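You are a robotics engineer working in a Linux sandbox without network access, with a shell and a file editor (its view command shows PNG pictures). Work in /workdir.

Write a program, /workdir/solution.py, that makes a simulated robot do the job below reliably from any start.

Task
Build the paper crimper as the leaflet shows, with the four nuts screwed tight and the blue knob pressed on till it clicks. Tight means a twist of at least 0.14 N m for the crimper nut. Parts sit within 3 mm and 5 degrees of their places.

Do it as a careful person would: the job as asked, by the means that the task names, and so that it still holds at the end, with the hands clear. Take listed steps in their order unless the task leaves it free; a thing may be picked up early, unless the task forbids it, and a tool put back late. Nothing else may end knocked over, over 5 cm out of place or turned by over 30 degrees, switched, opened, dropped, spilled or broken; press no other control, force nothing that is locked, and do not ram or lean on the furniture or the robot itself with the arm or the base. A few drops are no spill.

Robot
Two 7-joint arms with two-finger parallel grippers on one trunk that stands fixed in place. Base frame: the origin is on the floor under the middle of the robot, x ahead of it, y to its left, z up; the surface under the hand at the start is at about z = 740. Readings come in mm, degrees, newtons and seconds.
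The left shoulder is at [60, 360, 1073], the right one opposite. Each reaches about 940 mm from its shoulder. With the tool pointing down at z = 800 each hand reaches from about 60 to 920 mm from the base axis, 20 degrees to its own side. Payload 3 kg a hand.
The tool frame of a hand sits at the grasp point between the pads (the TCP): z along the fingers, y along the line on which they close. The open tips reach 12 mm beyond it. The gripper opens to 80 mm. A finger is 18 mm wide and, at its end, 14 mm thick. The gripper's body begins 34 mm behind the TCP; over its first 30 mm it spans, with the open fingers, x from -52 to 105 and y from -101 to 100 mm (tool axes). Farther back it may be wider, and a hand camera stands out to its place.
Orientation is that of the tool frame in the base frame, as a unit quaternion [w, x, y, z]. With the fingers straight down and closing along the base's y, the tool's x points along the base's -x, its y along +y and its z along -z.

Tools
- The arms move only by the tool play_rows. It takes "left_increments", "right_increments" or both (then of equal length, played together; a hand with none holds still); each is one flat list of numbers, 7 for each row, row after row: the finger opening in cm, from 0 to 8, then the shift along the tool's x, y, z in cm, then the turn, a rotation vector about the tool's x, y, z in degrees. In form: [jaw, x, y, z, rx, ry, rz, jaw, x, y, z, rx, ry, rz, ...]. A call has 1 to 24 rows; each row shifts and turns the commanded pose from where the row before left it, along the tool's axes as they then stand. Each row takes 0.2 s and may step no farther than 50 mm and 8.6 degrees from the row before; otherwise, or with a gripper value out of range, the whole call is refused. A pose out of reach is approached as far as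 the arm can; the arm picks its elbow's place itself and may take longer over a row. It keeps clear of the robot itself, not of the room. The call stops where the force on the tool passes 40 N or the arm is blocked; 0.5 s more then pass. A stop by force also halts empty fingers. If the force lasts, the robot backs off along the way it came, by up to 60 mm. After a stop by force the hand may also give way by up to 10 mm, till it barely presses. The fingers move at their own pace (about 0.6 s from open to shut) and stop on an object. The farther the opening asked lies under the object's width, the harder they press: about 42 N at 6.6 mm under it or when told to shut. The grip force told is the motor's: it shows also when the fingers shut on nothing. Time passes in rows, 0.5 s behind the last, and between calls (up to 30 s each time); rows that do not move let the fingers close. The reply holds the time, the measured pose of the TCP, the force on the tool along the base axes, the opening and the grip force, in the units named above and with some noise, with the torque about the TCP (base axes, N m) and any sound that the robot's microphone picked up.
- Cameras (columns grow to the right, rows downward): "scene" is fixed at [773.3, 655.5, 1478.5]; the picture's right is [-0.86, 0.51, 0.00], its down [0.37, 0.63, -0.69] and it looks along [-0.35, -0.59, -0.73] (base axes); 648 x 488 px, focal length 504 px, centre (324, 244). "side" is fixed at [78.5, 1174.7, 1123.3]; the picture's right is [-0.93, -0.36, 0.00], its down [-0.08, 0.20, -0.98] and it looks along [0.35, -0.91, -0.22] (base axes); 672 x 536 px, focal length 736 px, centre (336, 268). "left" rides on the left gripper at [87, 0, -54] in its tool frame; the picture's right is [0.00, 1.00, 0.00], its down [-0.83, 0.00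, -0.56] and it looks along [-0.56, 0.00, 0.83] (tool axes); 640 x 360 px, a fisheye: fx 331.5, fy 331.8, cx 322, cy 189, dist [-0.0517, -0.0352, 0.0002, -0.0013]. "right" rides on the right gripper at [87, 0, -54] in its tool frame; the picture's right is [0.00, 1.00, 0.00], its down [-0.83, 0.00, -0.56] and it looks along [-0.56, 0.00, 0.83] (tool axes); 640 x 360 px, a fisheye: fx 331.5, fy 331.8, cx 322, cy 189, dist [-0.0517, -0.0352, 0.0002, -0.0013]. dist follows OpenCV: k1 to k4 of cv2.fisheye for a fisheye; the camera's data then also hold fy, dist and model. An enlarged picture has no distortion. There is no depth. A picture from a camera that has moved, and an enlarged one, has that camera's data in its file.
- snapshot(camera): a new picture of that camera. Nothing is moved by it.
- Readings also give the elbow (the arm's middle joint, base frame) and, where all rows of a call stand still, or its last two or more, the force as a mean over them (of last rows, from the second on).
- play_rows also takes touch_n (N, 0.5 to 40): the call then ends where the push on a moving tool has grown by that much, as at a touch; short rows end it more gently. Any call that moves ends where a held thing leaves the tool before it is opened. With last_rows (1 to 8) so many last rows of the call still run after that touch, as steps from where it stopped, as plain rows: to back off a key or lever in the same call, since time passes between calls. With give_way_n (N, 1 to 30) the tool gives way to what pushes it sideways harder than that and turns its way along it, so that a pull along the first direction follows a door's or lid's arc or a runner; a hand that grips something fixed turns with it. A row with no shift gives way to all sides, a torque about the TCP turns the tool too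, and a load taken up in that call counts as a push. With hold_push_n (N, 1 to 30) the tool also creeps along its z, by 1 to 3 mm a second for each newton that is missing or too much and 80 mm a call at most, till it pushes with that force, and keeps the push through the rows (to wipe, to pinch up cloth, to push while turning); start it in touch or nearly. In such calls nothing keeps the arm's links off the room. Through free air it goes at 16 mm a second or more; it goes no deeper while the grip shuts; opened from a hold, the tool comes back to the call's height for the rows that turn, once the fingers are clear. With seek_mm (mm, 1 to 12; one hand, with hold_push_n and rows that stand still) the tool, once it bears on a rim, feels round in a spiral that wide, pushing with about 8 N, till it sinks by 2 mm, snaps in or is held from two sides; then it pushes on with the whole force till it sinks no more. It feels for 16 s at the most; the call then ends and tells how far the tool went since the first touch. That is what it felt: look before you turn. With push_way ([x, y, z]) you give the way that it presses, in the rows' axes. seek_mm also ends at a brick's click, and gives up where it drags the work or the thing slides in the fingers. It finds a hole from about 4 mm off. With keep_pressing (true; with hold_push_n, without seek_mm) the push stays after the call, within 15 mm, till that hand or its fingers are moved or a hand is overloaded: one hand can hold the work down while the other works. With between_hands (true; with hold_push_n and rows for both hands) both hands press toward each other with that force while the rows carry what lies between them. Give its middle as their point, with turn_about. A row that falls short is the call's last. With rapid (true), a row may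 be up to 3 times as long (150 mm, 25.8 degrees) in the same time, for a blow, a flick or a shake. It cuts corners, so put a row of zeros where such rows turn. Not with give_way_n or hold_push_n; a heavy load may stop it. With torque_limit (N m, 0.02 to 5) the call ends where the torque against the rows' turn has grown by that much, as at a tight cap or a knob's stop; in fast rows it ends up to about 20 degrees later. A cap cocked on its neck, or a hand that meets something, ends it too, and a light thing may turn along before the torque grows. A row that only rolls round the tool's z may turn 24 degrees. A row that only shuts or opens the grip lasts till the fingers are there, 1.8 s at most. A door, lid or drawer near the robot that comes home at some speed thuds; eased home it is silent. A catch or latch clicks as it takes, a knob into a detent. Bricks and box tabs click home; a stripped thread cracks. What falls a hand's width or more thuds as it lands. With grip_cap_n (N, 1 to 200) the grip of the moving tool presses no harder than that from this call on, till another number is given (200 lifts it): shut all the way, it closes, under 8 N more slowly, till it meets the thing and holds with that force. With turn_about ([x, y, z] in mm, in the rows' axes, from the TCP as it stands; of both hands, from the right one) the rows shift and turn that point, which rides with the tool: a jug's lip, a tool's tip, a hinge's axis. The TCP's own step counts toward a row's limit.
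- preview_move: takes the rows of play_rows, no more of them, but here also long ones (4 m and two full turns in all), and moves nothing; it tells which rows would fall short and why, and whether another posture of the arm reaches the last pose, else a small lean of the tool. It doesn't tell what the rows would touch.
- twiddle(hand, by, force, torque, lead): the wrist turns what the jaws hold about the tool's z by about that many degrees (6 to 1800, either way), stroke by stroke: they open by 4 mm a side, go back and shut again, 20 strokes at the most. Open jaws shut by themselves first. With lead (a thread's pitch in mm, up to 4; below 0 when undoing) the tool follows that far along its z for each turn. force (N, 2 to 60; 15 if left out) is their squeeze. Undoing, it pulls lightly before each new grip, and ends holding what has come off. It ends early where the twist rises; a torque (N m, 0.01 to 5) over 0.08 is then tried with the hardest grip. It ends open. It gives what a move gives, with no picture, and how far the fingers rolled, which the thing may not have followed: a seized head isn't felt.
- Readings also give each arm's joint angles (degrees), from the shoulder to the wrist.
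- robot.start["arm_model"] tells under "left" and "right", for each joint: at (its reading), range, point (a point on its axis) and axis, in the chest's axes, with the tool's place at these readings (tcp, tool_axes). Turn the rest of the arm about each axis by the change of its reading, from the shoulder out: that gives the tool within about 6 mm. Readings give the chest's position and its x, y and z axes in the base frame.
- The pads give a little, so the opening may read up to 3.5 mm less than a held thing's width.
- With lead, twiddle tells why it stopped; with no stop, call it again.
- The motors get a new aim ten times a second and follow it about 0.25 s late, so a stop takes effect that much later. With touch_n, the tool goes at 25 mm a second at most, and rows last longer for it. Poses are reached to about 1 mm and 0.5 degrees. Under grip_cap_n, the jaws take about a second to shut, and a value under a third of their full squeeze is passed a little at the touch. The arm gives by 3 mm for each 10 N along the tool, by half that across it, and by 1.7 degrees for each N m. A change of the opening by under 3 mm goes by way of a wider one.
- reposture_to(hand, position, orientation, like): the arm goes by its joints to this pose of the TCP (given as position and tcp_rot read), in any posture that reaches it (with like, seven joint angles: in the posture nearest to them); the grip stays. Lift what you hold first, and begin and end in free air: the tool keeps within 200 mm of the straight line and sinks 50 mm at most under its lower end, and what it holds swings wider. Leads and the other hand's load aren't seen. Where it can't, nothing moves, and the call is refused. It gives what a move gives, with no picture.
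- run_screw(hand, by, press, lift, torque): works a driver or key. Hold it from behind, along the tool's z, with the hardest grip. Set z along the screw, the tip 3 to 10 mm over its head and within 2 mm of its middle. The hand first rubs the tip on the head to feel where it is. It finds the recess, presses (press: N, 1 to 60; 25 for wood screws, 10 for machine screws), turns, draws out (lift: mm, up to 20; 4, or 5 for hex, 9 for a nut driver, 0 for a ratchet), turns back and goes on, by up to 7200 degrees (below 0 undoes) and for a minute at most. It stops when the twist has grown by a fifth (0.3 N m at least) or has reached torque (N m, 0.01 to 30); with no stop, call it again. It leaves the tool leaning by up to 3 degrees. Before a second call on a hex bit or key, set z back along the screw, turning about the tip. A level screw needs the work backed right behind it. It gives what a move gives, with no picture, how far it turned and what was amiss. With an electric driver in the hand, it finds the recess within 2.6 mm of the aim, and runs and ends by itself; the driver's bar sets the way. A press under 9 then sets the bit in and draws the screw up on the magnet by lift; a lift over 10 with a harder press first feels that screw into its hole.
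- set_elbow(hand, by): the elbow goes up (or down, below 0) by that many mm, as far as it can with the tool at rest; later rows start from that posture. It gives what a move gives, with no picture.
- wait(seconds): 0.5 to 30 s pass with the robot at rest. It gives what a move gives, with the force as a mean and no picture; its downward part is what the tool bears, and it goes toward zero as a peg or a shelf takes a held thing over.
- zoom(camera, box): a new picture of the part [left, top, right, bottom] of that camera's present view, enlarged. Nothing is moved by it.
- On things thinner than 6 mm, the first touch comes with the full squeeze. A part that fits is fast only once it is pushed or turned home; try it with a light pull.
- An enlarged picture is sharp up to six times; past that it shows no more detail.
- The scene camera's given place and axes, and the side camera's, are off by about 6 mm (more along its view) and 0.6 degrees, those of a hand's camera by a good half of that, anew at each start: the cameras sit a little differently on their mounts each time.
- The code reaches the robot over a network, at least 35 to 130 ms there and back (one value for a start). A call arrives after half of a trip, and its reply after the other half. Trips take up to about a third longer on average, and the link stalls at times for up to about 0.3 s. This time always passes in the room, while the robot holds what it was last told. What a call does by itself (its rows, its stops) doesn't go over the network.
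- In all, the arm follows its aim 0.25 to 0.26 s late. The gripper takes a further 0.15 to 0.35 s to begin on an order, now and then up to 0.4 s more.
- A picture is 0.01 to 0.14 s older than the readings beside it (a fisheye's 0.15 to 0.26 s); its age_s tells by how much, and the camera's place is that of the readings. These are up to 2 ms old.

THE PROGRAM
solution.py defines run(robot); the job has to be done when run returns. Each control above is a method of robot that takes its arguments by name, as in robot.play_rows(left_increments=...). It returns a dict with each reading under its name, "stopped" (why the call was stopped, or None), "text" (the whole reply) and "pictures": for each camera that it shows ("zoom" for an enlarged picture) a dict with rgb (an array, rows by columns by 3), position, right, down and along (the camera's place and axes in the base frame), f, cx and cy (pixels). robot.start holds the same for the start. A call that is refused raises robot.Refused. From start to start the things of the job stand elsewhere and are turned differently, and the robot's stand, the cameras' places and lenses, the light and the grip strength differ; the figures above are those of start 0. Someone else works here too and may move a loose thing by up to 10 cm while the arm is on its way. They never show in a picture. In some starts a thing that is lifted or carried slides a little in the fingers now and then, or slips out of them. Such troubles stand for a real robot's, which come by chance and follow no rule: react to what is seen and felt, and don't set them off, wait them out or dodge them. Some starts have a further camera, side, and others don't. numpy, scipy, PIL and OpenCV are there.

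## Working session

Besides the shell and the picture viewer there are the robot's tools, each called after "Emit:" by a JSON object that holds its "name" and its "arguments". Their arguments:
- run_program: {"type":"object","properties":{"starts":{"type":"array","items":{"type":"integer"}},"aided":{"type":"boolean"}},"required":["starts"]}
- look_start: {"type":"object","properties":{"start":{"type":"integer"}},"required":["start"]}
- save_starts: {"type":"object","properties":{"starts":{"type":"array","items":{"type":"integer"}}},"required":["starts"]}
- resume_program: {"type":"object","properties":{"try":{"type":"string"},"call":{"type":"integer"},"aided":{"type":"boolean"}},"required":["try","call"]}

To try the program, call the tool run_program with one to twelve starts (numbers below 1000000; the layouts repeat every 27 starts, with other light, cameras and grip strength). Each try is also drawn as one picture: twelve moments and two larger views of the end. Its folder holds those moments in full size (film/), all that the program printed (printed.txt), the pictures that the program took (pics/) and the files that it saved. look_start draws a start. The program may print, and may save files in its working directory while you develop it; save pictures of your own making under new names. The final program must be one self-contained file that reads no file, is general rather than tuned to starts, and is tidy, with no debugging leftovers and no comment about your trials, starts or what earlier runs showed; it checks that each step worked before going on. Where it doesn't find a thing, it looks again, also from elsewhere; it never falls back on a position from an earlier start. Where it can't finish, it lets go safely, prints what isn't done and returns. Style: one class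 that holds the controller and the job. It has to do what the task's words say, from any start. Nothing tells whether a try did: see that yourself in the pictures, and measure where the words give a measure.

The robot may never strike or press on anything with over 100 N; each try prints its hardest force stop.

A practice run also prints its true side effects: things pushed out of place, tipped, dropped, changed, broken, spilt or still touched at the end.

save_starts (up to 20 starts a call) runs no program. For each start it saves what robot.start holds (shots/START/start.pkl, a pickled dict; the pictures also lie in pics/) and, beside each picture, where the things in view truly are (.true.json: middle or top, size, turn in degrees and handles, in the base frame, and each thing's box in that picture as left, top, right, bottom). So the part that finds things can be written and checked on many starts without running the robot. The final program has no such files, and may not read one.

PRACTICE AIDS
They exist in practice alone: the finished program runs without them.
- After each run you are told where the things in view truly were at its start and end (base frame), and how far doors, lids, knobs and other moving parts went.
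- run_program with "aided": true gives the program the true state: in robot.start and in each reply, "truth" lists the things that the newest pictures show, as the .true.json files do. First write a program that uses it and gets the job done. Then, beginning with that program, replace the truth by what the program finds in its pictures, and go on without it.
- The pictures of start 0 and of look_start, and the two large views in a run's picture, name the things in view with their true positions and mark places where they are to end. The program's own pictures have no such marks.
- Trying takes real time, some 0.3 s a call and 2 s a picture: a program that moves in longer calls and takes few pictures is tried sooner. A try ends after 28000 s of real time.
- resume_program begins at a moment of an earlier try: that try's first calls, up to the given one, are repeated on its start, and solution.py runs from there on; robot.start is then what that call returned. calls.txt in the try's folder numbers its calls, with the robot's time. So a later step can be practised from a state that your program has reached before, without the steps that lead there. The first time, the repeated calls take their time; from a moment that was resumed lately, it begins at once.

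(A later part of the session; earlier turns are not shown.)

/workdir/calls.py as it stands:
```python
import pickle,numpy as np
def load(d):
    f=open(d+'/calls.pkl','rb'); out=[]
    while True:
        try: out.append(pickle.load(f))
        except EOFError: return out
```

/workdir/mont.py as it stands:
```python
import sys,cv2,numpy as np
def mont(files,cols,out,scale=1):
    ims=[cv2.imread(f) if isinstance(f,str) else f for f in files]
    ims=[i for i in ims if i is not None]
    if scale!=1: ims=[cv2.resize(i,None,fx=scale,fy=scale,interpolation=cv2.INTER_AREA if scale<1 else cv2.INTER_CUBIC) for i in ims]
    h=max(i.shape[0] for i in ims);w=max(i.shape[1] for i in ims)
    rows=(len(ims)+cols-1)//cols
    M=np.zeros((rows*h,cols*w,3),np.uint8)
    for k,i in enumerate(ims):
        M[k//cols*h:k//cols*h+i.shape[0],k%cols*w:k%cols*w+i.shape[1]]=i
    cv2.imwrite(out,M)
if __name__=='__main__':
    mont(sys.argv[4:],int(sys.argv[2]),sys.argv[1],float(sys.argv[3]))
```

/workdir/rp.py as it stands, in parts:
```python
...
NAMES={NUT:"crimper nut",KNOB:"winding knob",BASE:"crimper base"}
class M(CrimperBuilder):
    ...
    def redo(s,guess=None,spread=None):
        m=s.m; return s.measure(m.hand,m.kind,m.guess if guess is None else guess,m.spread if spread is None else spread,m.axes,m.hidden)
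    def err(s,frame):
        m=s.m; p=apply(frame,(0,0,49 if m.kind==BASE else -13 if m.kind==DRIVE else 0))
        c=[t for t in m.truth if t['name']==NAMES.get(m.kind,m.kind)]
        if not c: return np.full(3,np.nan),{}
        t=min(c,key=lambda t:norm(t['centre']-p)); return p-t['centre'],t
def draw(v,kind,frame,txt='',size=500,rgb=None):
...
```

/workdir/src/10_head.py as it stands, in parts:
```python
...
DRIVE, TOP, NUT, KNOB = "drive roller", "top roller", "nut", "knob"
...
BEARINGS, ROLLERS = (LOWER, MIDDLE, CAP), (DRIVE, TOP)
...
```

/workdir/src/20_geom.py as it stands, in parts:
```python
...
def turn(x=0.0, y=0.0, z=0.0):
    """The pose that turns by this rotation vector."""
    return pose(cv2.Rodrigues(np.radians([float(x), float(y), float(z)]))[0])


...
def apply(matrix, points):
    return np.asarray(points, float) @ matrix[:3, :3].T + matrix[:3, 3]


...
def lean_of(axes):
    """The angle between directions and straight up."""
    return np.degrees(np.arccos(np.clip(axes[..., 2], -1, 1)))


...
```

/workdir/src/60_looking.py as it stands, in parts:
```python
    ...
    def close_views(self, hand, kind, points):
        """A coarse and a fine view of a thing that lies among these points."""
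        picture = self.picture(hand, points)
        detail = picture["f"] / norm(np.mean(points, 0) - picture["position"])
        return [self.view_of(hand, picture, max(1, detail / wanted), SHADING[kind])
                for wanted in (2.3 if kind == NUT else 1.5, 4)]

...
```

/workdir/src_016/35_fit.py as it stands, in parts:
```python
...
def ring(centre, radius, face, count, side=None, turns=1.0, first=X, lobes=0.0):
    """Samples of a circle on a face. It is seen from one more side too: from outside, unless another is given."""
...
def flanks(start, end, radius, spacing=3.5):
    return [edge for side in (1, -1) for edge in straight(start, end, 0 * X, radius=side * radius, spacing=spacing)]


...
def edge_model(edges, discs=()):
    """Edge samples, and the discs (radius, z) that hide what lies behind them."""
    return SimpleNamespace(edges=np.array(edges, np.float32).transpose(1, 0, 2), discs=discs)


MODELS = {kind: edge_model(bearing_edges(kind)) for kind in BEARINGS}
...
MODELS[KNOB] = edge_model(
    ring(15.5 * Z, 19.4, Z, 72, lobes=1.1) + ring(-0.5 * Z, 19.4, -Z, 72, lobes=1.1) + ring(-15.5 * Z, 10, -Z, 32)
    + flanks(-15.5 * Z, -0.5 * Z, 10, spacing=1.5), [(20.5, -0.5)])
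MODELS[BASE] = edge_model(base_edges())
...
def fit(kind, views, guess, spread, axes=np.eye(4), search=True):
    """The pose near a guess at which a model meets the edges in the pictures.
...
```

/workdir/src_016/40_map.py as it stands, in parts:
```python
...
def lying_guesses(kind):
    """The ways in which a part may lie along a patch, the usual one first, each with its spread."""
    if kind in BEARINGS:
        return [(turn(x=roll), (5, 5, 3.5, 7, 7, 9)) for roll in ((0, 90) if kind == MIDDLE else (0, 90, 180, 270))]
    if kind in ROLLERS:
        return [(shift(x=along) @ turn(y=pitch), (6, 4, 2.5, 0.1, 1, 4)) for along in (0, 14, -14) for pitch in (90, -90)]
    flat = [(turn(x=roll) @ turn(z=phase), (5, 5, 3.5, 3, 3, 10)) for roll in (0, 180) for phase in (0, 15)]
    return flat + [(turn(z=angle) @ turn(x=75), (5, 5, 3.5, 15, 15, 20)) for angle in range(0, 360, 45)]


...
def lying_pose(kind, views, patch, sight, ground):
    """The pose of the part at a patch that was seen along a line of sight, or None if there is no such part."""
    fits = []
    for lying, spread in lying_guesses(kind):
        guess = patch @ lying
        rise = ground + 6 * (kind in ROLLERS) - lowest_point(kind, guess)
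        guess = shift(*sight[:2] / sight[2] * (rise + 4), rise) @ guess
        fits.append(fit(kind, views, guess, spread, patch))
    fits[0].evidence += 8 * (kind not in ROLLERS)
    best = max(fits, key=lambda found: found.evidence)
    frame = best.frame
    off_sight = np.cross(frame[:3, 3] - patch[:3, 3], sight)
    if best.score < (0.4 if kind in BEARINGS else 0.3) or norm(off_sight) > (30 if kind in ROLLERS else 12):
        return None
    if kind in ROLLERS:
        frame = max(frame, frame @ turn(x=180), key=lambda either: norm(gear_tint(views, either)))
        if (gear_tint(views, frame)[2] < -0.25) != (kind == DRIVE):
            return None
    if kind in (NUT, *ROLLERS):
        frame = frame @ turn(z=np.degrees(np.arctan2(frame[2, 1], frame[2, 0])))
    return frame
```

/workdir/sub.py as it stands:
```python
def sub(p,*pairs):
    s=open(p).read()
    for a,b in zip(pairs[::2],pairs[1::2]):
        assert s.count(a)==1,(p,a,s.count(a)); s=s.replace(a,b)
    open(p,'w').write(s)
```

View /workdir/v/a.png

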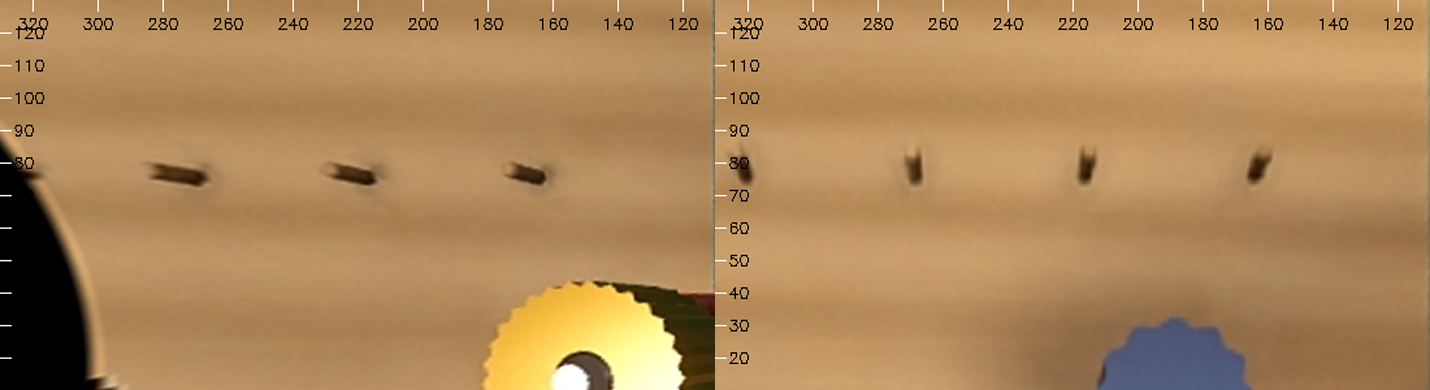

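```bash
cd /workdir; grep -h -i -e "left the" -e "leaves" -e "slip" -e "no longer h" runs/018_start*/log.txt | cut -c1-220 | head; grep -h "stopped:" runs/018_start*/log.txt | grep -v "changed by as" | cut -c1-200 | head -20; grep -h "surveyed base" runs/018_start*/log.txt | cut -c1-200 | head -30
python - <<'E'
from calls import load
for c in load('runs/018_start24'):
    if 838<=c[0]<=844: print(c[0],c[1],{k:(len(v)//7 if isinstance(v,list) else v) for k,v in c[2].items()},c[3]['t'],c[3]['right_finger_gap'],c[3]['right_position'],c[3]['text'][:0], [l for l in c[3]['text'].split('\n') if 'heard' in l or 'stop' in l])
E
```

```text
[ 608  837.6]    stopped: stopped in row 1 (right hand): the held thing left the tool; the comma at [549.1 -23.3 824.3] F [1.  0.  0.3]
[ 889 1533.9]    stopped: stopped in row 8 (right hand): the held thing left the tool; the comma at [ 446.  -165.6  881.4] F [-0.3  0.3  0.4]
[ 889 1533.9] SETBACK the right hand was stopped on its way: stopped in row 8 (right hand): the held thing left the tool; the commanded pose is now the measured one
[ 423  465.7]    stopped: stopped in row 9 (left hand): the held thing left the tool; the comman at [531.3  53.3 880.6] F [ 0.  -0.1 -0.7]
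[ 423  465.7] SETBACK the left hand was stopped on its way: stopped in row 9 (left hand): the held thing left the tool; the commanded pose is now the measured one
[ 542  756.7]    stopped: the twist at the wrist rose to the torque asked for at [ 572.  -142.9  844.4] F [-0.2  0.  -0.2]
[ 542  756.7]    text twiddle fingers rolled: 250.0 | strokes: 4 | stopped: the twist at the wrist rose to the torque asked for
[ 628  973.4]    stopped: the twist at the wrist rose to the torque asked for at [523.3 -18.5 846.4] F [-0.4 -0.3 -0.5]
[ 628  973.4]    text twiddle fingers rolled: 947.0 | strokes: 7 | stopped: the twist at the wrist rose to the torque asked for
[ 714 1238.1]    stopped: the twist at the wrist rose to the torque asked for at [573.1 -17.2 848. ] F [-0.6  1.2  0.9]
[ 714 1238.1]    text twiddle fingers rolled: 303.0 | strokes: 4 | stopped: the twist at the wrist rose to the torque asked for
[ 786 1452.0]    stopped: the twist at the wrist rose to the torque asked for at [ 521.1 -141.5  845. ] F [-0.3  0.   0.3]
[ 786 1452.0]    text twiddle fingers rolled: 968.0 | strokes: 7 | stopped: the twist at the wrist rose to the torque asked for
[ 493  676.0]    stopped: the twist at the wrist rose to the torque asked for at [521.8  82.3 846. ] F [ 0.5 -0.2  0.1]
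[ 493  676.0]    text twiddle fingers rolled: 984.0 | strokes: 8 | stopped: the twist at the wrist rose to the torque asked for
[ 559  885.6]    stopped: the twist at the wrist rose to the torque asked for at [571.3  83.1 846.5] F [-0.1  0.3 -0.2]
[ 559  885.6]    text twiddle fingers rolled: 1057.0 | strokes: 8 | stopped: the twist at the wrist rose to the torque asked for
[ 636 1103.3]    stopped: the twist at the wrist rose to the torque asked for at [522.3 -41.1 845.9] F [-0.9 -0.1  0.4]
[ 636 1103.3]    text twiddle fingers rolled: 985.0 | strokes: 8 | stopped: the twist at the wrist rose to the torque asked for
[ 712 1320.2]    stopped: the twist at the wrist rose to the torque asked for at [571.  -42.3 846.6] F [ 1.1  0.9 -0.8]
[ 712 1320.2]    text twiddle fingers rolled: 984.0 | strokes: 8 | stopped: the twist at the wrist rose to the torque asked for
[ 571  793.1]    stopped: the twist at the wrist rose to the torque asked for at [471.2  33.  846.5] F [-0.3 -0.2 -0.4]
[ 571  793.1]    text twiddle fingers rolled: 949.0 | strokes: 8 | stopped: the twist at the wrist rose to the torque asked for
[ 608  837.6]    stopped: stopped in row 1 (right hand): the held thing left the tool; the comma at [549.1 -23.3 824.3] F [1.  0.  0.3]
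[ 658  891.0]    stopped: stopped in row 3 (left hand): it sank and bears again, or is held from at [422.1  30.7 853. ] F [-0.7 -0.1  1.3]
[  23   21.3] surveyed base [544.2 -82.1 749. ] head -0.6 lean 0.0 | err [-3.8 -2.1  0. ] tyaw -90.0 ttilt 0 board [544.6 -81.6 749. ] leaflet [709.5 -68.8 740. ]
[  25   24.9] surveyed base [545.2  16.9 749. ] head 0.6 lean 0.0 | err [-2.8 -3.1  0. ] tyaw -90.0 ttilt 0 board [546.7  16.8 749. ] leaflet [712.   30.6 740. ]
[  23   21.1] surveyed base [444.5 -26.9 749. ] head 0.8 lean 0.0 | err [-3.5  3.1  0. ] tyaw -90.0 ttilt 0 board [447.  -27.2 749. ] leaflet [612.4 -30.5 740. ]
[ 914 1559.9] surveyed base [445.8 -29.8 748.8] head 0.1 lean 0.0 | err [-0.2  0.2 -0.2] tyaw -90.0 ttilt 0 board [447.4 -30.4 748.8] leaflet [612.8 -30.2 739.8]
[  21   22.4] surveyed base [442.1 -26.7 749. ] head -0.3 lean 0.0 | err [-5.9  3.3  0. ] tyaw -90.0 ttilt 0 board [442.4 -27.2 749. ] leaflet [607.4 -23.6 740. ]
[ 175  200.7] surveyed base [447.4 -30.  748.9] head 0.0 lean 0.0 | err [-0.6  0.  -0.1] tyaw -90.0 ttilt 0 board [447.  -30.  748.9] leaflet [612.4 -21.3 739.9]
[  25   24.1] surveyed base [496.5 -32.1 749. ] head -0.1 lean 0.0 | err [-1.5 -2.1  0. ] tyaw -90.0 ttilt 0 board [496.7 -31.9 749. ] leaflet [662.1 -27.3 740. ]
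[ 825 1287.9] surveyed base [495.4 -29.4 749.1] head -0.2 lean 0.0 | err [-0.6 -0.4  0.1] tyaw -90.0 ttilt 0 board [497.2 -30.3 749.1] leaflet [662.3 -30.5 740.1]
[  23   21.7] surveyed base [500.7 -29.5 749. ] head 0.3 lean 0.0 | err [2.7 0.5 0. ] tyaw -90.0 ttilt 0 board [500.7 -28.8 749. ] leaflet [665.8 -29.4 740. ]
[ 888 1667.3] surveyed base [496.3 -31.7 749. ] head -1.1 lean 0.0 | err [0.3 0.3 0. ] tyaw -91.0 ttilt 0 board [497.8 -30.6 749. ] leaflet [663.  -30.5 740. ]
[ 957 1809.8] surveyed base [496.5 -31.5 749. ] head -1.3 lean 0.0 | err [0.5 0.5 0. ] tyaw -91.0 ttilt 0 board [497.5 -30.5 749. ] leaflet [662.7 -30.5 740. ]
[  25   24.1] surveyed base [445.7 -78.9 749. ] head 0.1 lean 0.0 | err [-2.3  1.1  0. ] tyaw -90.0 ttilt 0 board [445.6 -79.1 749. ] leaflet [611.  -79.7 740. ]
[  53   58.4] surveyed base [ 492.6 -131.6  749. ] head 0.2 lean 0.0 | err [-5.4 -1.6  0. ] tyaw -90.0 ttilt 0 board [ 494.  -127.1  749. ] leaflet [ 659.4 -127.   740. ]
[  25   25.4] surveyed base [ 493.9 -129.8  749. ] head 0.4 lean 0.0 | err [-4.1  0.2  0. ] tyaw -90.0 ttilt 0 board [ 492.3 -128.5  749. ] leaflet [ 657.9 -118.3  740. ]
[ 904 1582.5] surveyed base [ 497.6 -129.5  748.7] head -0.7 lean 0.0 | err [ 0.6  0.5 -0.3] tyaw -91.0 ttilt 0 board [ 497.8 -130.   748.7] leaflet [ 663.5 -119.8  739.7]
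[ 951 1642.8] surveyed base [ 497.3 -129.8  748.7] head -0.9 lean 0.0 | err [ 0.3  0.2 -0.3] tyaw -91.0 ttilt 0 board [ 497.9 -130.1  748.7] leaflet [ 663.4 -122.4  739.7]
[ 987 1691.9] surveyed base [ 497.4 -129.6  748.7] head -0.7 lean 0.0 | err [ 0.4  0.4 -0.3] tyaw -91.0 ttilt 0 board [ 497.9 -130.3  748.7] leaflet [ 663.5 -121.   739.7]
[1015 1732.3] surveyed base [ 497.7 -129.6  748.7] head -0.7 lean 0.0 | err [ 0.7  0.4 -0.3] tyaw -91.0 ttilt 0 board [ 497.9 -130.1  748.7] leaflet [ 663.5 -120.   739.7]
[1041 1769.7] surveyed base [ 497.3 -129.5  748.7] head -0.9 lean 0.0 | err [ 0.3  0.5 -0.3] tyaw -91.0 ttilt 0 board [ 497.8 -130.1  748.7] leaflet [ 663.2 -122.5  739.7]
[1068 1810.2] surveyed base [ 497.4 -129.7  748.7] head -0.7 lean 0.0 | err [ 0.4  0.3 -0.3] tyaw -91.0 ttilt 0 board [ 497.7 -130.2  748.7] leaflet [ 663.3 -121.5  739.7]
[1096 1852.5] surveyed base [ 497.5 -129.6  748.7] head -0.8 lean 0.0 | err [ 0.5  0.4 -0.3] tyaw -91.0 ttilt 0 board [ 497.8 -130.1  748.7] leaflet [ 663.4 -119.8  739.7]
[1121 1885.5] surveyed base [ 497.1 -129.6  748.7] head -0.9 lean 0.0 | err [ 0.1  0.4 -0.3] tyaw -91.0 ttilt 0 board [ 497.7 -130.1  748.7] leaflet [ 662.9 -122.1  739.7]
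[1146 1923.6] surveyed base [ 497.5 -129.7  748.7] head -0.8 lean 0.0 | err [ 0.5  0.3 -0.3] tyaw -91.0 ttilt 0 board [ 497.8 -130.2  748.7] leaflet [ 663.5 -121.3  739.7]
[1176 1962.7] surveyed base [ 497.7 -129.6  748.7] head -0.7 lean 0.0 | err [ 0.7  0.4 -0.3] tyaw -91.0 ttilt 0 board [ 497.8 -130.1  748.7] leaflet [ 663.5 -120.4  739.7]
[1201 1997.3] surveyed base [ 497.3 -129.8  748.7] head -0.9 lean 0.0 | err [ 0.3  0.2 -0.3] tyaw -91.0 ttilt 0 board [ 497.8 -130.1  748.7] leaflet [ 663.2 -122.6  739.7]
[1226 2034.8] surveyed base [ 497.3 -129.7  748.7] head -0.7 lean 0.0 | err [ 0.3  0.3 -0.3] tyaw -91.0 ttilt 0 board [ 497.6 -130.3  748.7] leaflet [ 663.2 -120.8  739.7]
[1255 2072.6] surveyed base [ 497.6 -129.4  748.7] head -0.7 lean 0.0 | err [ 0.6  0.6 -0.3] tyaw -91.0 ttilt 0 board [ 497.8 -129.9  748.7] leaflet [ 663.4 -119.9  739.7]
[1281 2110.0] surveyed base [ 497.3 -129.6  748.7] head -0.9 lean 0.0 | err [ 0.3  0.4 -0.3] tyaw -91.0 ttilt 0 board [ 497.8 -130.2  748.7] leaflet [ 663.3 -122.7  739.7]
[1308 2146.2] surveyed base [ 497.4 -129.8  748.7] head -0.8 lean 0.0 | err [ 0.4  0.2 -0.3] tyaw -91.0 ttilt 0 board [ 497.9 -130.3  748.7] leaflet [ 663.4 -121.5  739.7]
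[1336 2184.4] surveyed base [ 497.4 -129.5  748.7] head -0.7 lean 0.0 | err [ 0.4  0.5 -0.3] tyaw -91.0 ttilt 0 board [ 497.8 -130.   748.7] leaflet [ 663.4 -120.5  739.7]
838 play_rows {'right_increments': 1} 1514.1 40.0 [496.2, -262.7, 882.8]  []
839 play_rows {'right_increments': 1} 1514.9 40.0 [496.3, -262.7, 881.9]  []
840 play_rows {'right_increments': 1} 1515.6 40.0 [496.3, -262.7, 881.9]  []
843 play_rows {'right_increments': 7} 1519.2 0.0 [500.5, -268.7, 803.6]  ['stops so far: 1, the hardest at 45 N', 'stopped in row 7 (right hand): the force on the tool passed its limit at 45 N (the readings are from after the stop); the commanded pose is now the measured one']
844 play_rows {'left_increments': 8} 1521.5 0.0 [499.6, -268.5, 803.9]  ['stops so far: 1, the hardest at 45 N']
```

```bash
cd /workdir; cat > t_km.py <<'E'
from rp import *
import __main__, rp
fs=[]
for f in sorted(glob.glob('runs/018_start*/m*.pkl')):
    m=pickle.load(open(f,'rb'))
    if m['kind']==KNOB: fs.append(f)
Ms=[M(f) for f in fs]
Ms=[m for m in Ms if norm(m.err(m.m.frame)[0])<5]
up=[m for m in Ms if lean_of(m.m.frame[:3,2])<10]; side=[m for m in Ms if lean_of(m.m.frame[:3,2])>80]
print(len(up),len(side))
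def model(r=19.4,l=1.1,top=15.5,mid=-0.5):
    return edge_model(ring(top*Z,r,Z,72,lobes=l)+ring(mid*Z,r,-Z,72,lobes=l)+ring(-15.5*Z,10,-Z,32)+flanks(-15.5*Z,-0.5*Z,10,spacing=1.5),[(20.5,-0.5)])
for kw in ({},dict(r=19.7),dict(r=20),dict(r=19.7,l=.8),dict(r=19.7,l=1.4),dict(r=19.7,top=15,mid=-1),dict(r=19.7,top=16,mid=0)):
    MODELS[KNOB]=model(**kw); out=[]
    for G in (up[:10],side[:12]):
        R=[m.redo(m.m.frame,(2,2,2,1,1,2)) for m in G]
        E=np.array([m.err(r.frame)[0] for m,r in zip(G,R)])
        out.append(f"sc {np.mean([r.score for r in R]):.3f} err {E.mean(0)} sd {E.std(0)}")
    print(kw,*out)
E
python t_km.py
```

```text
37 23
{} sc 0.782 err [-0.4 -0.7  1.7] sd [1.  1.  0.7] sc 0.802 err [ 0.1 -0.1  0.7] sd [0.3 0.4 0.3]
{'r': 19.7} sc 0.824 err [-0.2 -0.1  1. ] sd [0.5 0.4 0.5] sc 0.809 err [ 0.1 -0.1  0.5] sd [0.3 0.4 0.3]
{'r': 20} sc 0.842 err [-0.1  0.4  0.3] sd [0.4 0.4 0.4] sc 0.807 err [ 0.1 -0.1  0.3] sd [0.3 0.4 0.3]
{'r': 19.7, 'l': 0.8} sc 0.837 err [-0.2  0.1  0.8] sd [0.4 0.3 0.5] sc 0.835 err [ 0.1 -0.1  0.6] sd [0.3 0.4 0.3]
{'r': 19.7, 'l': 1.4} sc 0.712 err [-0.2  0.3  0.7] sd [0.4 0.3 0.5] sc 0.772 err [ 0.1 -0.1  0.4] sd [0.3 0.4 0.3]
{'r': 19.7, 'top': 15, 'mid': -1} sc 0.852 err [-0.3 -0.2  1.5] sd [0.5 0.4 0.5] sc 0.744 err [ 0.1 -0.6  1.1] sd [0.3 0.4 0.4]
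{'r': 19.7, 'top': 16, 'mid': 0} sc 0.791 err [-0.2 -0.2  0.6] sd [0.5 0.5 0.4] sc 0.799 err [0.1 0.2 0.2] sd [0.3 0.3 0.4]
```

```bash
cd /workdir; cat > t_rim.py <<'E'
from rp import *
import rp
def views_of(f):
    d=pickle.load(open(f,'rb')); V=[]
    for sh in [s for s in d['shots'] if 'dist' not in s['pic']][-2:]:
        class B(CrimperBuilder):
            def __init__(s): s.mount={sh['hand']:sh['mount']}
            def tool(s,h): return sh['tool']
            def gap(s,h): return sh['gap']
            def picture(s,h,points=None): return dict(sh['pic'],rgb=cv2.imdecode(sh['png'],1))
        V.append(B().close_views(sh['hand'],d['kind'],apply(d['patch'],np.r_[np.eye(3),-np.eye(3)]))[0])
    return d,V
if __name__=='__main__':
  ims=[]
  for f in sys.argv[1:]:
    d,V=views_of(f); kind=d['kind']; t0=time.time()
    T=min((t for t in d['truth'] if t['name']==NAMES.get(kind,kind)),key=lambda t:norm(t['centre']-d['patch'][:3,3]))
    fr=lying_pose(kind,V,d['patch'],d['sight'],d['ground'])
    print(f[5:],kind,'patch',d['patch'][:3,3]-T['centre'],'tilt',T.get('tilt'),T['yaw'],'->',None if fr is None else f"err {fr[:3,3]-T['centre']} lean {lean_of(fr[:3,2]):.1f} az {np.degrees(np.arctan2(fr[1,2],fr[0,2])):.0f} sc {fit(kind,V,fr,(1,)*6,search=False).score:.2f}",f'{time.time()-t0:.1f}s')
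    if len(ims)<8: ims+=[draw(v,kind,d['patch'] if fr is None else fr,size=380) for v in V]
  mont(ims,4,'v/a.png')
E
python - <<'E'
from sub import sub
sub('src/35_fit.py','ring(15.5 * Z, 19.4, Z, 72, lobes=1.1) + ring(-0.5 * Z, 19.4, -Z, 72, lobes=1.1)','ring(15.5 * Z, 19.9, Z, 72, lobes=0.7) + ring(-0.5 * Z, 19.9, -Z, 72, lobes=0.7)')
E
python t_rim.py runs/018_start24/i0918.pkl runs/018_start24/i0928.pkl runs/018_start24/i0796.pkl runs/018_start24/i0821.pkl; ls runs/018_start24/i*.pkl | tr '\n' ' '
```

```text
018_start24/i0918.pkl knob patch [ 3. -8. -7.] tilt 90 180.0 -> None 2.5s
018_start24/i0928.pkl knob patch [ 3.  8. -7.] tilt 90 180.0 -> None 2.6s
018_start24/i0796.pkl knob patch [ 8. -1. -2.] tilt 0 -16.0 -> err [ 0.  -0.2  0.7] lean 1.3 az -172 sc 0.73 2.4s
018_start24/i0821.pkl knob patch [ 5.  3. -2.] tilt 0 -14.0 -> err [-0.6  0.5  0.7] lean 0.5 az -169 sc 0.73 2.5s
runs/018_start24/i0117.pkl runs/018_start24/i0156.pkl runs/018_start24/i0203.pkl runs/018_start24/i0245.pkl runs/018_start24/i0284.pkl runs/018_start24/i0331.pkl runs/018_start24/i0374.pkl runs/018_start24/i0423.pkl runs/018_start24/i0469.pkl runs/018_start24/i0552.pkl runs/018_start24/i0636.pkl runs/018_start24/i0714.pkl runs/018_start24/i0796.pkl runs/018_start24/i0821.pkl runs/018_start24/i0918.pkl runs/018_start24/i0928.pkl runs/018_start24/i0965.pkl 
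```

View /workdir/v/a.png

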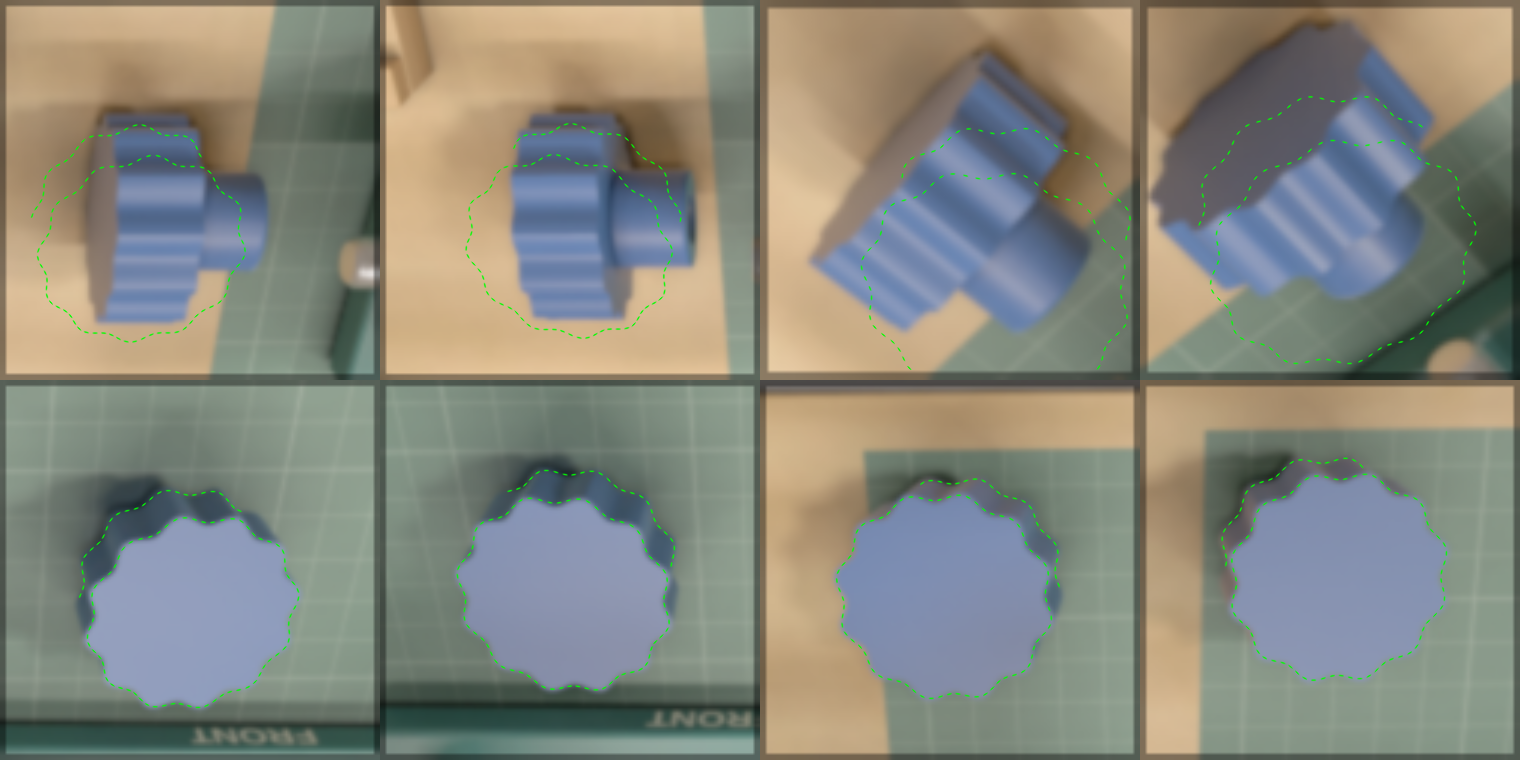

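```bash
cd /workdir; cp -r src src_018; python - <<'E'
from sub import sub
sub('src/35_fit.py','''    + flanks(-15.5 * Z, -0.5 * Z, 10, spacing=1.5), [(20.5, -0.5)])''','''    + flanks(-15.5 * Z, -0.5 * Z, 10, spacing=1.5) + flanks(-0.5 * Z, 15.5 * Z, 20.3, spacing=1.5), [(20.5, -0.5)])''')
sub('src/40_map.py','''    return flat + [(turn(z=angle) @ turn(x=75), (5, 5, 3.5, 15, 15, 20)) for angle in range(0, 360, 45)]''',
'''    return flat + [(turn(z=angle) @ turn(x=tilt) @ turn(z=15), (5, 5, 3.5, 4, 4, 14))
                   for tilt in (56, 90) for angle in range(0, 360, 30)]''')
E
python t_rim.py runs/018_start24/i09*.pkl runs/018_start24/i0796.pkl; python - <<'E'
import glob,pickle
L=[]
for f in sorted(glob.glob('runs/01[5-8]_start*/i*.pkl')):
    d=pickle.load(open(f,'rb'))
    if d['kind'] in('nut','knob'):
        import numpy as np
        nm={'nut':'crimper nut','knob':'winding knob'}[d['kind']]
        c=[t for t in d['truth'] if t['name']==nm]
        if not c: continue
        T=min(c,key=lambda t:np.linalg.norm(t['centre']-d['patch'][:3,3]))
        L.append((f,d['kind'],T.get('tilt'),round(np.linalg.norm((T['centre']-d['patch'][:3,3])[:2]))))
print(len(L)); print([l for l in L if l[2]>10 or l[3]>15])
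open('/tmp/round.txt','w').write(' '.join(l[0] for l in L))
E
```

```text
018_start24/i0918.pkl knob patch [ 3. -8. -7.] tilt 90 180.0 -> err [ 0.2  0.3 -0.3] lean 89.9 az -90 sc 0.65 5.1s
018_start24/i0928.pkl knob patch [ 3.  8. -7.] tilt 90 180.0 -> err [ 0.1  0.  -0. ] lean 90.0 az -90 sc 0.72 4.9s
018_start24/i0965.pkl knob patch [ -1. -12.  -7.] tilt 90 180.0 -> err [-0.2  0.4  0.8] lean 89.6 az -91 sc 0.66 5.2s
018_start24/i0796.pkl knob patch [ 8. -1. -2.] tilt 0 -16.0 -> err [ 0.  -0.2  0.7] lean 1.2 az 179 sc 0.63 5.7s
119
[('runs/018_start0/i0730.pkl', 'nut', 90, 4), ('runs/018_start12/i0928.pkl', 'knob', 55, 4), ('runs/018_start24/i0918.pkl', 'knob', 90, 9), ('runs/018_start24/i0928.pkl', 'knob', 90, 9), ('runs/018_start24/i0965.pkl', 'knob', 90, 12), ('runs/018_start7/i0757.pkl', 'nut', 54, 6)]
```

View /workdir/v/a.png

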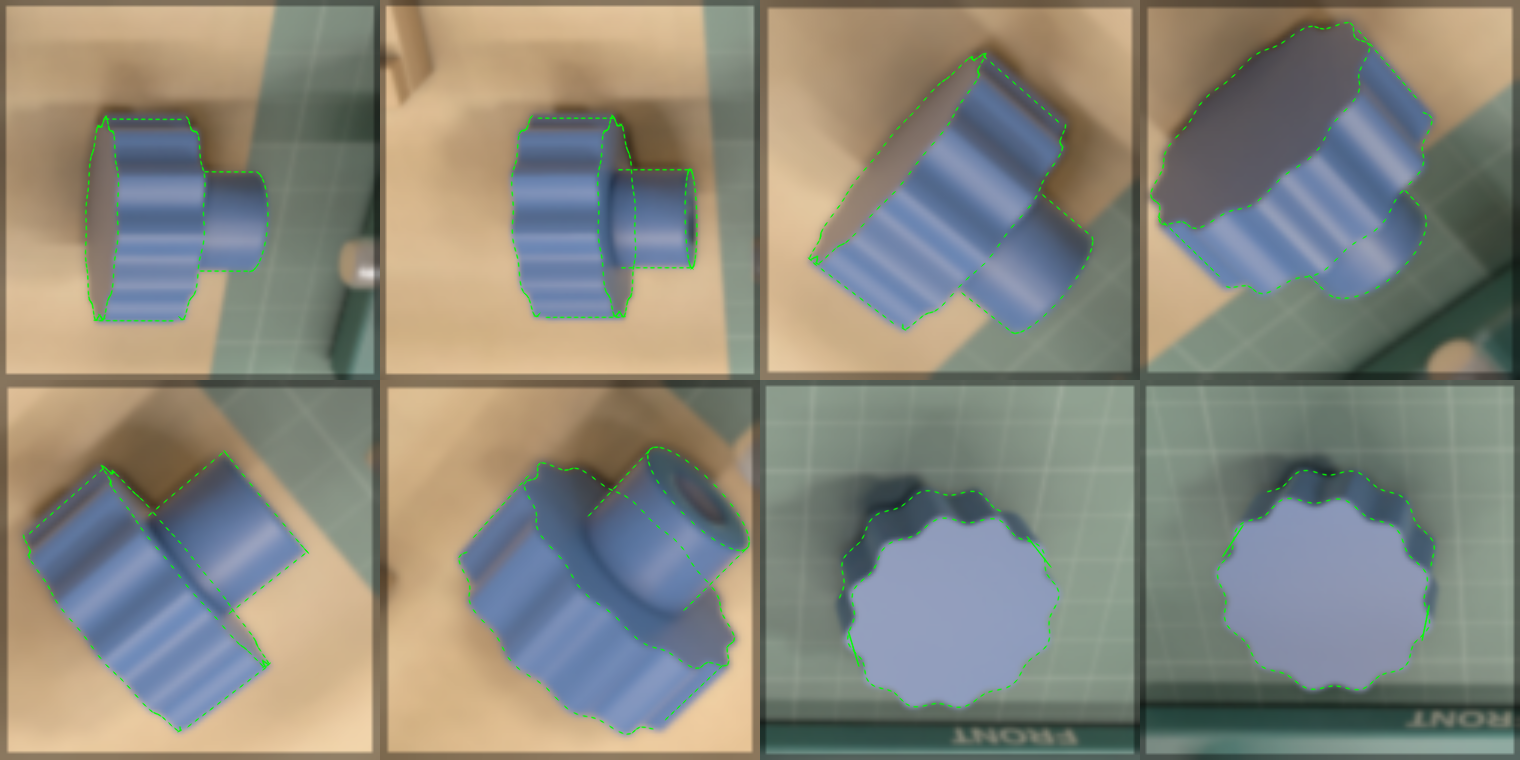

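```bash
cd /workdir; python - <<'E'
from sub import sub
sub('src/40_map.py','norm(off_sight) > (30 if kind in ROLLERS else 12)','norm(off_sight) > (30 if kind in ROLLERS else 16)')
E
export OPENBLAS_NUM_THREADS=1; tr ' ' '\n' < /tmp/round.txt | grep 018_ > /tmp/r18.txt; wc -l /tmp/r18.txt; (python t_rim.py $(sed -n '1~2p' /tmp/r18.txt) > /tmp/o1.txt 2>&1 & python t_rim.py $(sed -n '2~2p' /tmp/r18.txt) > /tmp/o2.txt 2>&1; wait); cat /tmp/o1.txt /tmp/o2.txt | sort | sed 's/018_start//; s/patch \[[^]]*\]//; s/.pkl//' | awk '{printf "%s\n",$0}' | sed 's/  */ /g' | cut -c1-100
```

```text
102 /tmp/r18.txt
0/i0478 nut tilt 0 179.0 -> err [-0.7 0.1 1.3] lean 1.7 az 176 sc 0.44 3.5s
0/i0563 nut tilt 0 -175.0 -> err [-0.9 0.4 2. ] lean 1.6 az 152 sc 0.49 4.0s
0/i0650 nut tilt 0 -2.0 -> err [-0.7 0.5 1.2] lean 1.5 az 172 sc 0.53 5.2s
0/i0730 nut tilt 90 7.0 -> err [0.2 0.4 0.1] lean 89.6 az 97 sc 0.63 3.8s
0/i0810 knob tilt 0 -59.0 -> err [-0.5 0.2 1.1] lean 0.7 az 172 sc 0.67 4.8s
1/i0443 nut tilt 0 174.0 -> err [-0.8 -0.1 1.8] lean 1.3 az -176 sc 0.50 4.2s
1/i0508 nut tilt 0 -135.0 -> err [-0.8 -0.2 1.9] lean 1.4 az -177 sc 0.51 4.3s
1/i0575 nut tilt 0 79.0 -> err [-1.1 -0.6 1.6] lean 1.8 az -176 sc 0.53 3.7s
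1/i0653 nut tilt 0 99.0 -> err [-0.7 -0.6 2.1] lean 1.4 az -168 sc 0.51 3.6s
1/i0732 knob tilt 0 -49.0 -> err [-0.1 -0.1 0.7] lean 1.3 az 154 sc 0.63 6.1s
1/i0764 knob tilt 0 -30.0 -> err [0.2 0.3 0.6] lean 0.9 az -169 sc 0.71 6.0s
12/i0519 nut tilt 0 142.0 -> err [-0.4 -0.2 1.2] lean 1.4 az 167 sc 0.52 4.5s
12/i0595 nut tilt 0 -177.0 -> err [-0.2 -0.1 0.7] lean 2.7 az 171 sc 0.44 5.5s
12/i0618 nut tilt 0 -169.0 -> err [-0.5 -0.4 1. ] lean 1.9 az 179 sc 0.46 4.2s
12/i0709 nut tilt 0 93.0 -> err [-0.3 -0.5 1.8] lean 0.9 az 178 sc 0.49 4.7s
12/i0784 nut tilt 0 -46.0 -> err [-0.2 -0.4 0.5] lean 1.4 az 169 sc 0.59 3.5s
12/i0874 knob tilt 0 16.0 -> err [-0. -0.3 0.1] lean 0.8 az -177 sc 0.65 6.0s
12/i0928 knob tilt 55 -126.0 -> err [-0.9 -0.3 0.3] lean 55.3 az -15 sc 0.71 4.6s
15/i0600 nut tilt 0 -15.0 -> err [-1.1 -0.2 2.3] lean 1.0 az -179 sc 0.47 4.3s
15/i0678 nut tilt 0 -111.0 -> err [-1.1 -0. 1.8] lean 1.3 az 170 sc 0.50 3.9s
15/i0763 nut tilt 0 -52.0 -> err [-0.6 -0.2 1.1] lean 1.6 az -179 sc 0.54 4.4s
15/i0837 nut tilt 0 129.0 -> err [-0.2 -0.5 1.1] lean 0.6 az 174 sc 0.48 4.2s
15/i0930 knob tilt 0 -141.0 -> err [-0.7 -0.2 1.2] lean 0.5 az 145 sc 0.69 4.9s
18/i0518 nut tilt 0 92.0 -> err [-1.2 0. 3.2] lean 1.5 az 163 sc 0.44 4.2s
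18/i0591 nut tilt 0 126.0 -> err [-0.6 -0.1 1.9] lean 1.6 az -175 sc 0.48 3.7s
18/i0665 nut tilt 0 -37.0 -> err [-0.6 -0.1 1.5] lean 1.8 az 168 sc 0.46 4.2s
18/i0750 nut tilt 0 113.0 -> err [-0.2 -0.4 1.8] lean 1.4 az -177 sc 0.59 3.7s
18/i0872 knob tilt 0 141.0 -> err [-0.4 -0. 1.3] lean 0.9 az -179 sc 0.69 4.2s
2/i0461 nut tilt 0 -100.0 -> err [-1.1 -0.1 2. ] lean 1.4 az 159 sc 0.50 4.8s
2/i0546 nut tilt 0 95.0 -> err [-0.5 -0.2 1.5] lean 2.5 az 175 sc 0.52 3.6s
2/i0636 nut tilt 0 -137.0 -> err [-0.5 -0.2 1.3] lean 2.3 az 169 sc 0.43 4.4s
2/i0736 nut tilt 0 1.0 -> err [-0.4 0.2 1.1] lean 1.7 az 142 sc 0.60 3.8s
2/i0811 knob tilt 0 85.0 -> err [ 0. -0.5 1.4] lean 1.3 az 175 sc 0.64 4.6s
2/i0835 knob tilt 0 85.0 -> err [-0.2 -0.4 1.3] lean 1.2 az 178 sc 0.64 4.7s
2/i0860 knob tilt 0 85.0 -> err [ 0.1 -0.4 1.3] lean 1.3 az 177 sc 0.62 4.8s
2/i0903 knob tilt 0 85.0 -> err [-0.2 0.2 1.6] lean 1.1 az 175 sc 0.66 5.4s
2/i0928 knob tilt 0 85.0 -> err [-0.2 0.3 1.2] lean 1.2 az 163 sc 0.60 4.4s
2/i0972 knob tilt 0 85.0 -> err [-0.4 0.4 1.9] lean 1.1 az -179 sc 0.66 5.3s
2/i0997 knob tilt 0 85.0 -> err [-0.3 0.3 1.6] lean 1.1 az -178 sc 0.66 4.3s
21/i0530 nut tilt 0 85.0 -> err [-0.6 0.4 1.6] lean 0.8 az 154 sc 0.51 3.7s
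21/i0609 nut tilt 0 -180.0 -> err [-0.5 0.2 1. ] lean 0.5 az 176 sc 0.44 3.4s
21/i0709 nut tilt 0 -61.0 -> err [-0.6 0.4 1.2] lean 0.8 az 148 sc 0.45 3.7s
21/i0792 nut tilt 0 25.0 -> err [-0.6 0.3 1.2] lean 1.5 az 173 sc 0.54 3.5s
21/i0870 knob tilt 0 172.0 -> err [-0.1 0.3 0.3] lean 0.7 az -169 sc 0.66 4.5s
22/i0504 nut tilt 0 120.0 -> err [-0.1 -0. 0.8] lean 1.7 az 156 sc 0.45 3.9s
22/i0589 nut tilt 0 9.0 -> err [-0.5 -0.1 1.6] lean 1.1 az 176 sc 0.48 3.4s
22/i0671 nut tilt 0 138.0 -> err [-0.9 0.1 1.2] lean 0.7 az 139 sc 0.47 4.3s
22/i0749 nut tilt 0 78.0 -> err [-1. 0. 1.7] lean 1.6 az -171 sc 0.52 3.8s
22/i0824 knob tilt 0 -45.0 -> err [0.2 0.2 0.6] lean 0.6 az 166 sc 0.66 4.9s
22/i0860 knob tilt 0 30.0 -> err [0.2 0.1 1.1] lean 0.8 az -170 sc 0.68 4.7s
24/i0469 nut tilt 0 144.0 -> err [-0.3 -0.2 0.3] lean 1.6 az 170 sc 0.41 3.5s
24/i0552 nut tilt 0 -87.0 -> err [-0.4 -0.2 1. ] lean 1.3 az 168 sc 0.55 3.5s
24/i0636 nut tilt 0 71.0 -> err [-0.1 -0.2 0.9] lean 1.3 az 174 sc 0.48 3.6s
24/i0714 nut tilt 0 164.0 -> err [-1.1 0.2 1.3] lean 1.6 az -179 sc 0.53 3.4s
24/i0796 knob tilt 0 -16.0 -> err [ 0. -0.2 0.7] lean 1.2 az 179 sc 0.63 4.6s
24/i0821 knob tilt 0 -14.0 -> err [-0.6 0.5 0.8] lean 1.0 az 140 sc 0.65 4.4s
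24/i0918 knob tilt 90 180.0 -> err [ 0.2 0.3 -0.3] lean 89.9 az -90 sc 0.65 4.8s
24/i0928 knob tilt 90 180.0 -> err [ 0.1 0. -0. ] lean 90.0 az -90 sc 0.72 4.4s
24/i0965 knob tilt 90 180.0 -> err [-0.2 0.4 0.8] lean 89.6 az -91 sc 0.66 4.8s
3/i0527 nut tilt 0 135.0 -> err [-0.7 0.3 1.7] lean 1.3 az 159 sc 0.52 3.6s
3/i0600 nut tilt 0 79.0 -> err [-0.8 -0.2 2. ] lean 1.5 az 170 sc 0.44 4.0s
3/i0687 nut tilt 0 -24.0 -> err [-0.6 -0.1 1.5] lean 1.3 az 171 sc 0.48 3.8s
3/i0774 nut tilt 0 74.0 -> err [-0.4 -0.1 1.2] lean 1.2 az 178 sc 0.54 3.6s
3/i0861 knob tilt 0 -116.0 -> err [-0.3 0.1 1.3] lean 0.7 az 143 sc 0.61 5.0s
3/i0894 knob tilt 0 -30.0 -> err [-0.6 0.1 0.8] lean 0.9 az -173 sc 0.72 4.2s
7/i0477 nut tilt 0 99.0 -> err [-0.8 -0. 1.7] lean 1.4 az -175 sc 0.48 3.5s
7/i0573 nut tilt 0 -103.0 -> err [-0.3 0.1 1.6] lean 1.0 az 164 sc 0.51 4.0s
7/i0604 nut tilt 0 -103.0 -> err [-0.4 0.1 1.6] lean 1.0 az 166 sc 0.50 3.6s
7/i0687 nut tilt 0 83.0 -> err [-0.3 0.3 1.7] lean 1.8 az -168 sc 0.58 4.2s
7/i0757 nut tilt 54 -122.0 -> err [-0.2 0.1 -0. ] lean 53.0 az 94 sc 0.64 4.6s
7/i0843 knob tilt 0 166.0 -> err [0. 0.3 0.8] lean 1.3 az -170 sc 0.62 5.0s
7/i0876 knob tilt 0 164.0 -> err [-0.2 0.5 0.4] lean 0.7 az -166 sc 0.64 4.3s
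7/i0913 knob tilt 0 -61.0 -> err [-0.5 -0.4 1.5] lean 0.7 az -177 sc 0.74 4.4s
7/i0941 knob tilt 0 -60.0 -> err [0.2 0.4 0.7] lean 0.9 az -175 sc 0.70 4.4s
7/i0968 knob tilt 0 -59.0 -> err [-0.3 -0.3 1. ] lean 0.8 az -176 sc 0.72 4.6s
7/i0996 knob tilt 0 -60.0 -> err [ 0.4 -0.1 0.8] lean 0.9 az -175 sc 0.71 5.7s
7/i1027 knob tilt 0 31.0 -> err [ 0. -0.1 1.2] lean 0.7 az -179 sc 0.72 5.6s
7/i1055 knob tilt 0 89.0 -> err [-0. -0.2 0.8] lean 0.9 az 177 sc 0.69 5.1s
7/i1094 knob tilt 0 179.0 -> err [0.4 0.4 0.5] lean 0.9 az -163 sc 0.71 4.7s
7/i1154 knob tilt 0 90.0 -> err [0. 0.3 0.9] lean 0.8 az -167 sc 0.71 5.5s
7/i1192 knob tilt 0 -149.0 -> err [0.4 0. 0.9] lean 1.0 az -173 sc 0.70 5.1s
7/i1233 knob tilt 0 90.0 -> err [0.2 0.2 0.4] lean 1.0 az -165 sc 0.69 5.4s
7/i1272 knob tilt 0 90.0 -> err [0.4 0.3 0.9] lean 0.8 az -170 sc 0.71 4.4s
7/i1301 knob tilt 0 30.0 -> err [0.7 0.3 0.4] lean 1.0 az -175 sc 0.68 5.4s
7/i1332 knob tilt 0 89.0 -> err [0.7 0.3 0.8] lean 0.8 az -179 sc 0.72 4.4s
7/i1373 knob tilt 0 -149.0 -> err [ 0.2 -0.3 1.1] lean 0.9 az -175 sc 0.72 5.2s
7/i1413 knob tilt 0 180.0 -> err [ 0.5 -0.3 0.9] lean 0.9 az -161 sc 0.72 4.8s
7/i1468 knob tilt 0 60.0 -> err [-0.1 0.3 0.7] lean 1.0 az 170 sc 0.70 5.3s
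7/i1507 knob tilt 0 151.0 -> err [ 0.1 -0.2 0.8] lean 0.9 az -167 sc 0.70 5.3s
7/i1536 knob tilt 0 90.0 -> err [-0.5 0.1 1.3] lean 0.7 az -169 sc 0.73 4.4s
7/i1565 knob tilt 0 121.0 -> err [-0.5 -0.1 1.4] lean 0.8 az -176 sc 0.74 4.7s
7/i1592 knob tilt 0 120.0 -> err [-0. -0.3 0.7] lean 1.0 az -172 sc 0.70 5.4s
7/i1622 knob tilt 0 -120.0 -> err [ 0.6 -0.1 0.8] lean 0.8 az -176 sc 0.71 5.9s
7/i1651 knob tilt 0 -120.0 -> err [-0.2 0.4 1.2] lean 0.8 az -173 sc 0.72 4.4s
7/i1683 knob tilt 0 31.0 -> err [0.3 0.2 0.6] lean 0.9 az -179 sc 0.70 5.9s
8/i0442 nut tilt 0 -60.0 -> err [-1. -0.1 1.8] lean 1.3 az 167 sc 0.48 3.6s
8/i0517 nut tilt 0 168.0 -> err [-1.3 0.2 2.2] lean 1.6 az 160 sc 0.49 3.6s
8/i0560 nut tilt 0 165.0 -> err [-1.3 -0.2 1.7] lean 1.8 az 162 sc 0.48 3.6s
8/i0627 nut tilt 0 -171.0 -> err [-0.6 0.2 0.7] lean 1.7 az 178 sc 0.63 4.1s
8/i0649 nut tilt 0 -157.0 -> err [-0.5 0.2 0.7] lean 1.6 az 176 sc 0.64 3.7s
8/i0732 nut tilt 0 172.0 -> err [-1.4 -0.8 2. ] lean 1.8 az -167 sc 0.52 3.9s
8/i0825 knob tilt 0 140.0 -> err [-0.1 0.2 0.5] lean 0.8 az -164 sc 0.65 6.1s
```

```bash
cd /workdir; cat > t_nm.py <<'E'
from rp import *
fs=[f for f in sorted(glob.glob('runs/018_start*/m*.pkl')) if pickle.load(open(f,'rb'))['kind']==NUT]
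Ms=[M(f) for f in fs]
Ms=[m for m in Ms if norm(m.err(m.m.frame)[0])<5]
G1=[m for m in Ms if m.m.frame[2,3]<770][::4]; G2=[m for m in Ms if m.m.gap<23][::4]; G3=[m for m in Ms if m.m.gap>23 and 830<m.m.frame[2,3]<840][::4]
print(len(G1),len(G2),len(G3))
def model(r=10.6,r2=None,fl=10.85,hole=3.3):
    return edge_model(
    ring(7.5 * Z, r, Z, 44) + ring(-2.5 * Z, r2 or r, -Z, 32) + ring(-7.5 * Z, 7, -Z, 24)
    + ring(7.5 * Z, hole, Z, 20, side=Z) + ring(-7.5 * Z, hole, -Z, 20, side=-Z)
    + flanks(-2.5 * Z, 7.5 * Z, fl, spacing=1.5) + flanks(-7.5 * Z, -2.5 * Z, 7, spacing=1.2), [(11, -2.5)])
for kw in ({},dict(r=10.75),dict(r=10.9),dict(r=10.75,hole=3.5),dict(r=10.75,r2=10.9,fl=10.95)):
    MODELS[NUT]=model(**kw); out=[]
    for G in (G1,G2,G3):
        R=[m.redo() for m in G]
        E=np.array([m.err(r.frame)[0] for m,r in zip(G,R)])
        out.append(f"| sc {np.mean([r.score for r in R]):.3f} err {E.mean(0)} sd {E.std(0)}")
    print(kw,*out)
E
python t_nm.py
```

```text
13 25 17
{} | sc 0.613 err [-0.6  0.5  2. ] sd [0.6 0.9 0.3] | sc 0.641 err [ 0.1 -0.1  0.3] sd [0.6 1.  0.6] | sc 0.583 err [-1.1  0.   1.3] sd [0.4 0.4 0.3]
{'r': 10.75} | sc 0.689 err [-0.4  0.4  1.7] sd [0.5 0.8 0.3] | sc 0.645 err [ 0.1 -0.1  0.1] sd [0.6 0.9 0.6] | sc 0.669 err [-0.7  0.   0.8] sd [0.4 0.4 0.3]
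{'r': 10.9} | sc 0.691 err [-0.2  0.2  1.3] sd [0.4 0.6 0.3] | sc 0.641 err [ 0.1 -0.1 -0.1] sd [0.6 0.9 0.6] | sc 0.712 err [-0.3  0.   0.3] sd [0.4 0.4 0.3]
{'r': 10.75, 'hole': 3.5} | sc 0.640 err [-0.5  0.3  1.6] sd [0.4 0.8 0.4] | sc 0.561 err [ 0.1 -0.1  0.1] sd [0.6 1.  0.6] | sc 0.609 err [-0.7  0.   0.8] sd [0.4 0.4 0.3]
{'r': 10.75, 'r2': 10.9, 'fl': 10.95} | sc 0.715 err [-0.3  0.3  1.5] sd [0.4 0.6 0.3] | sc 0.639 err [ 0.1 -0.1  0. ] sd [0.5 0.9 0.6] | sc 0.696 err [-0.6  0.   0.7] sd [0.4 0.4 0.3]
```

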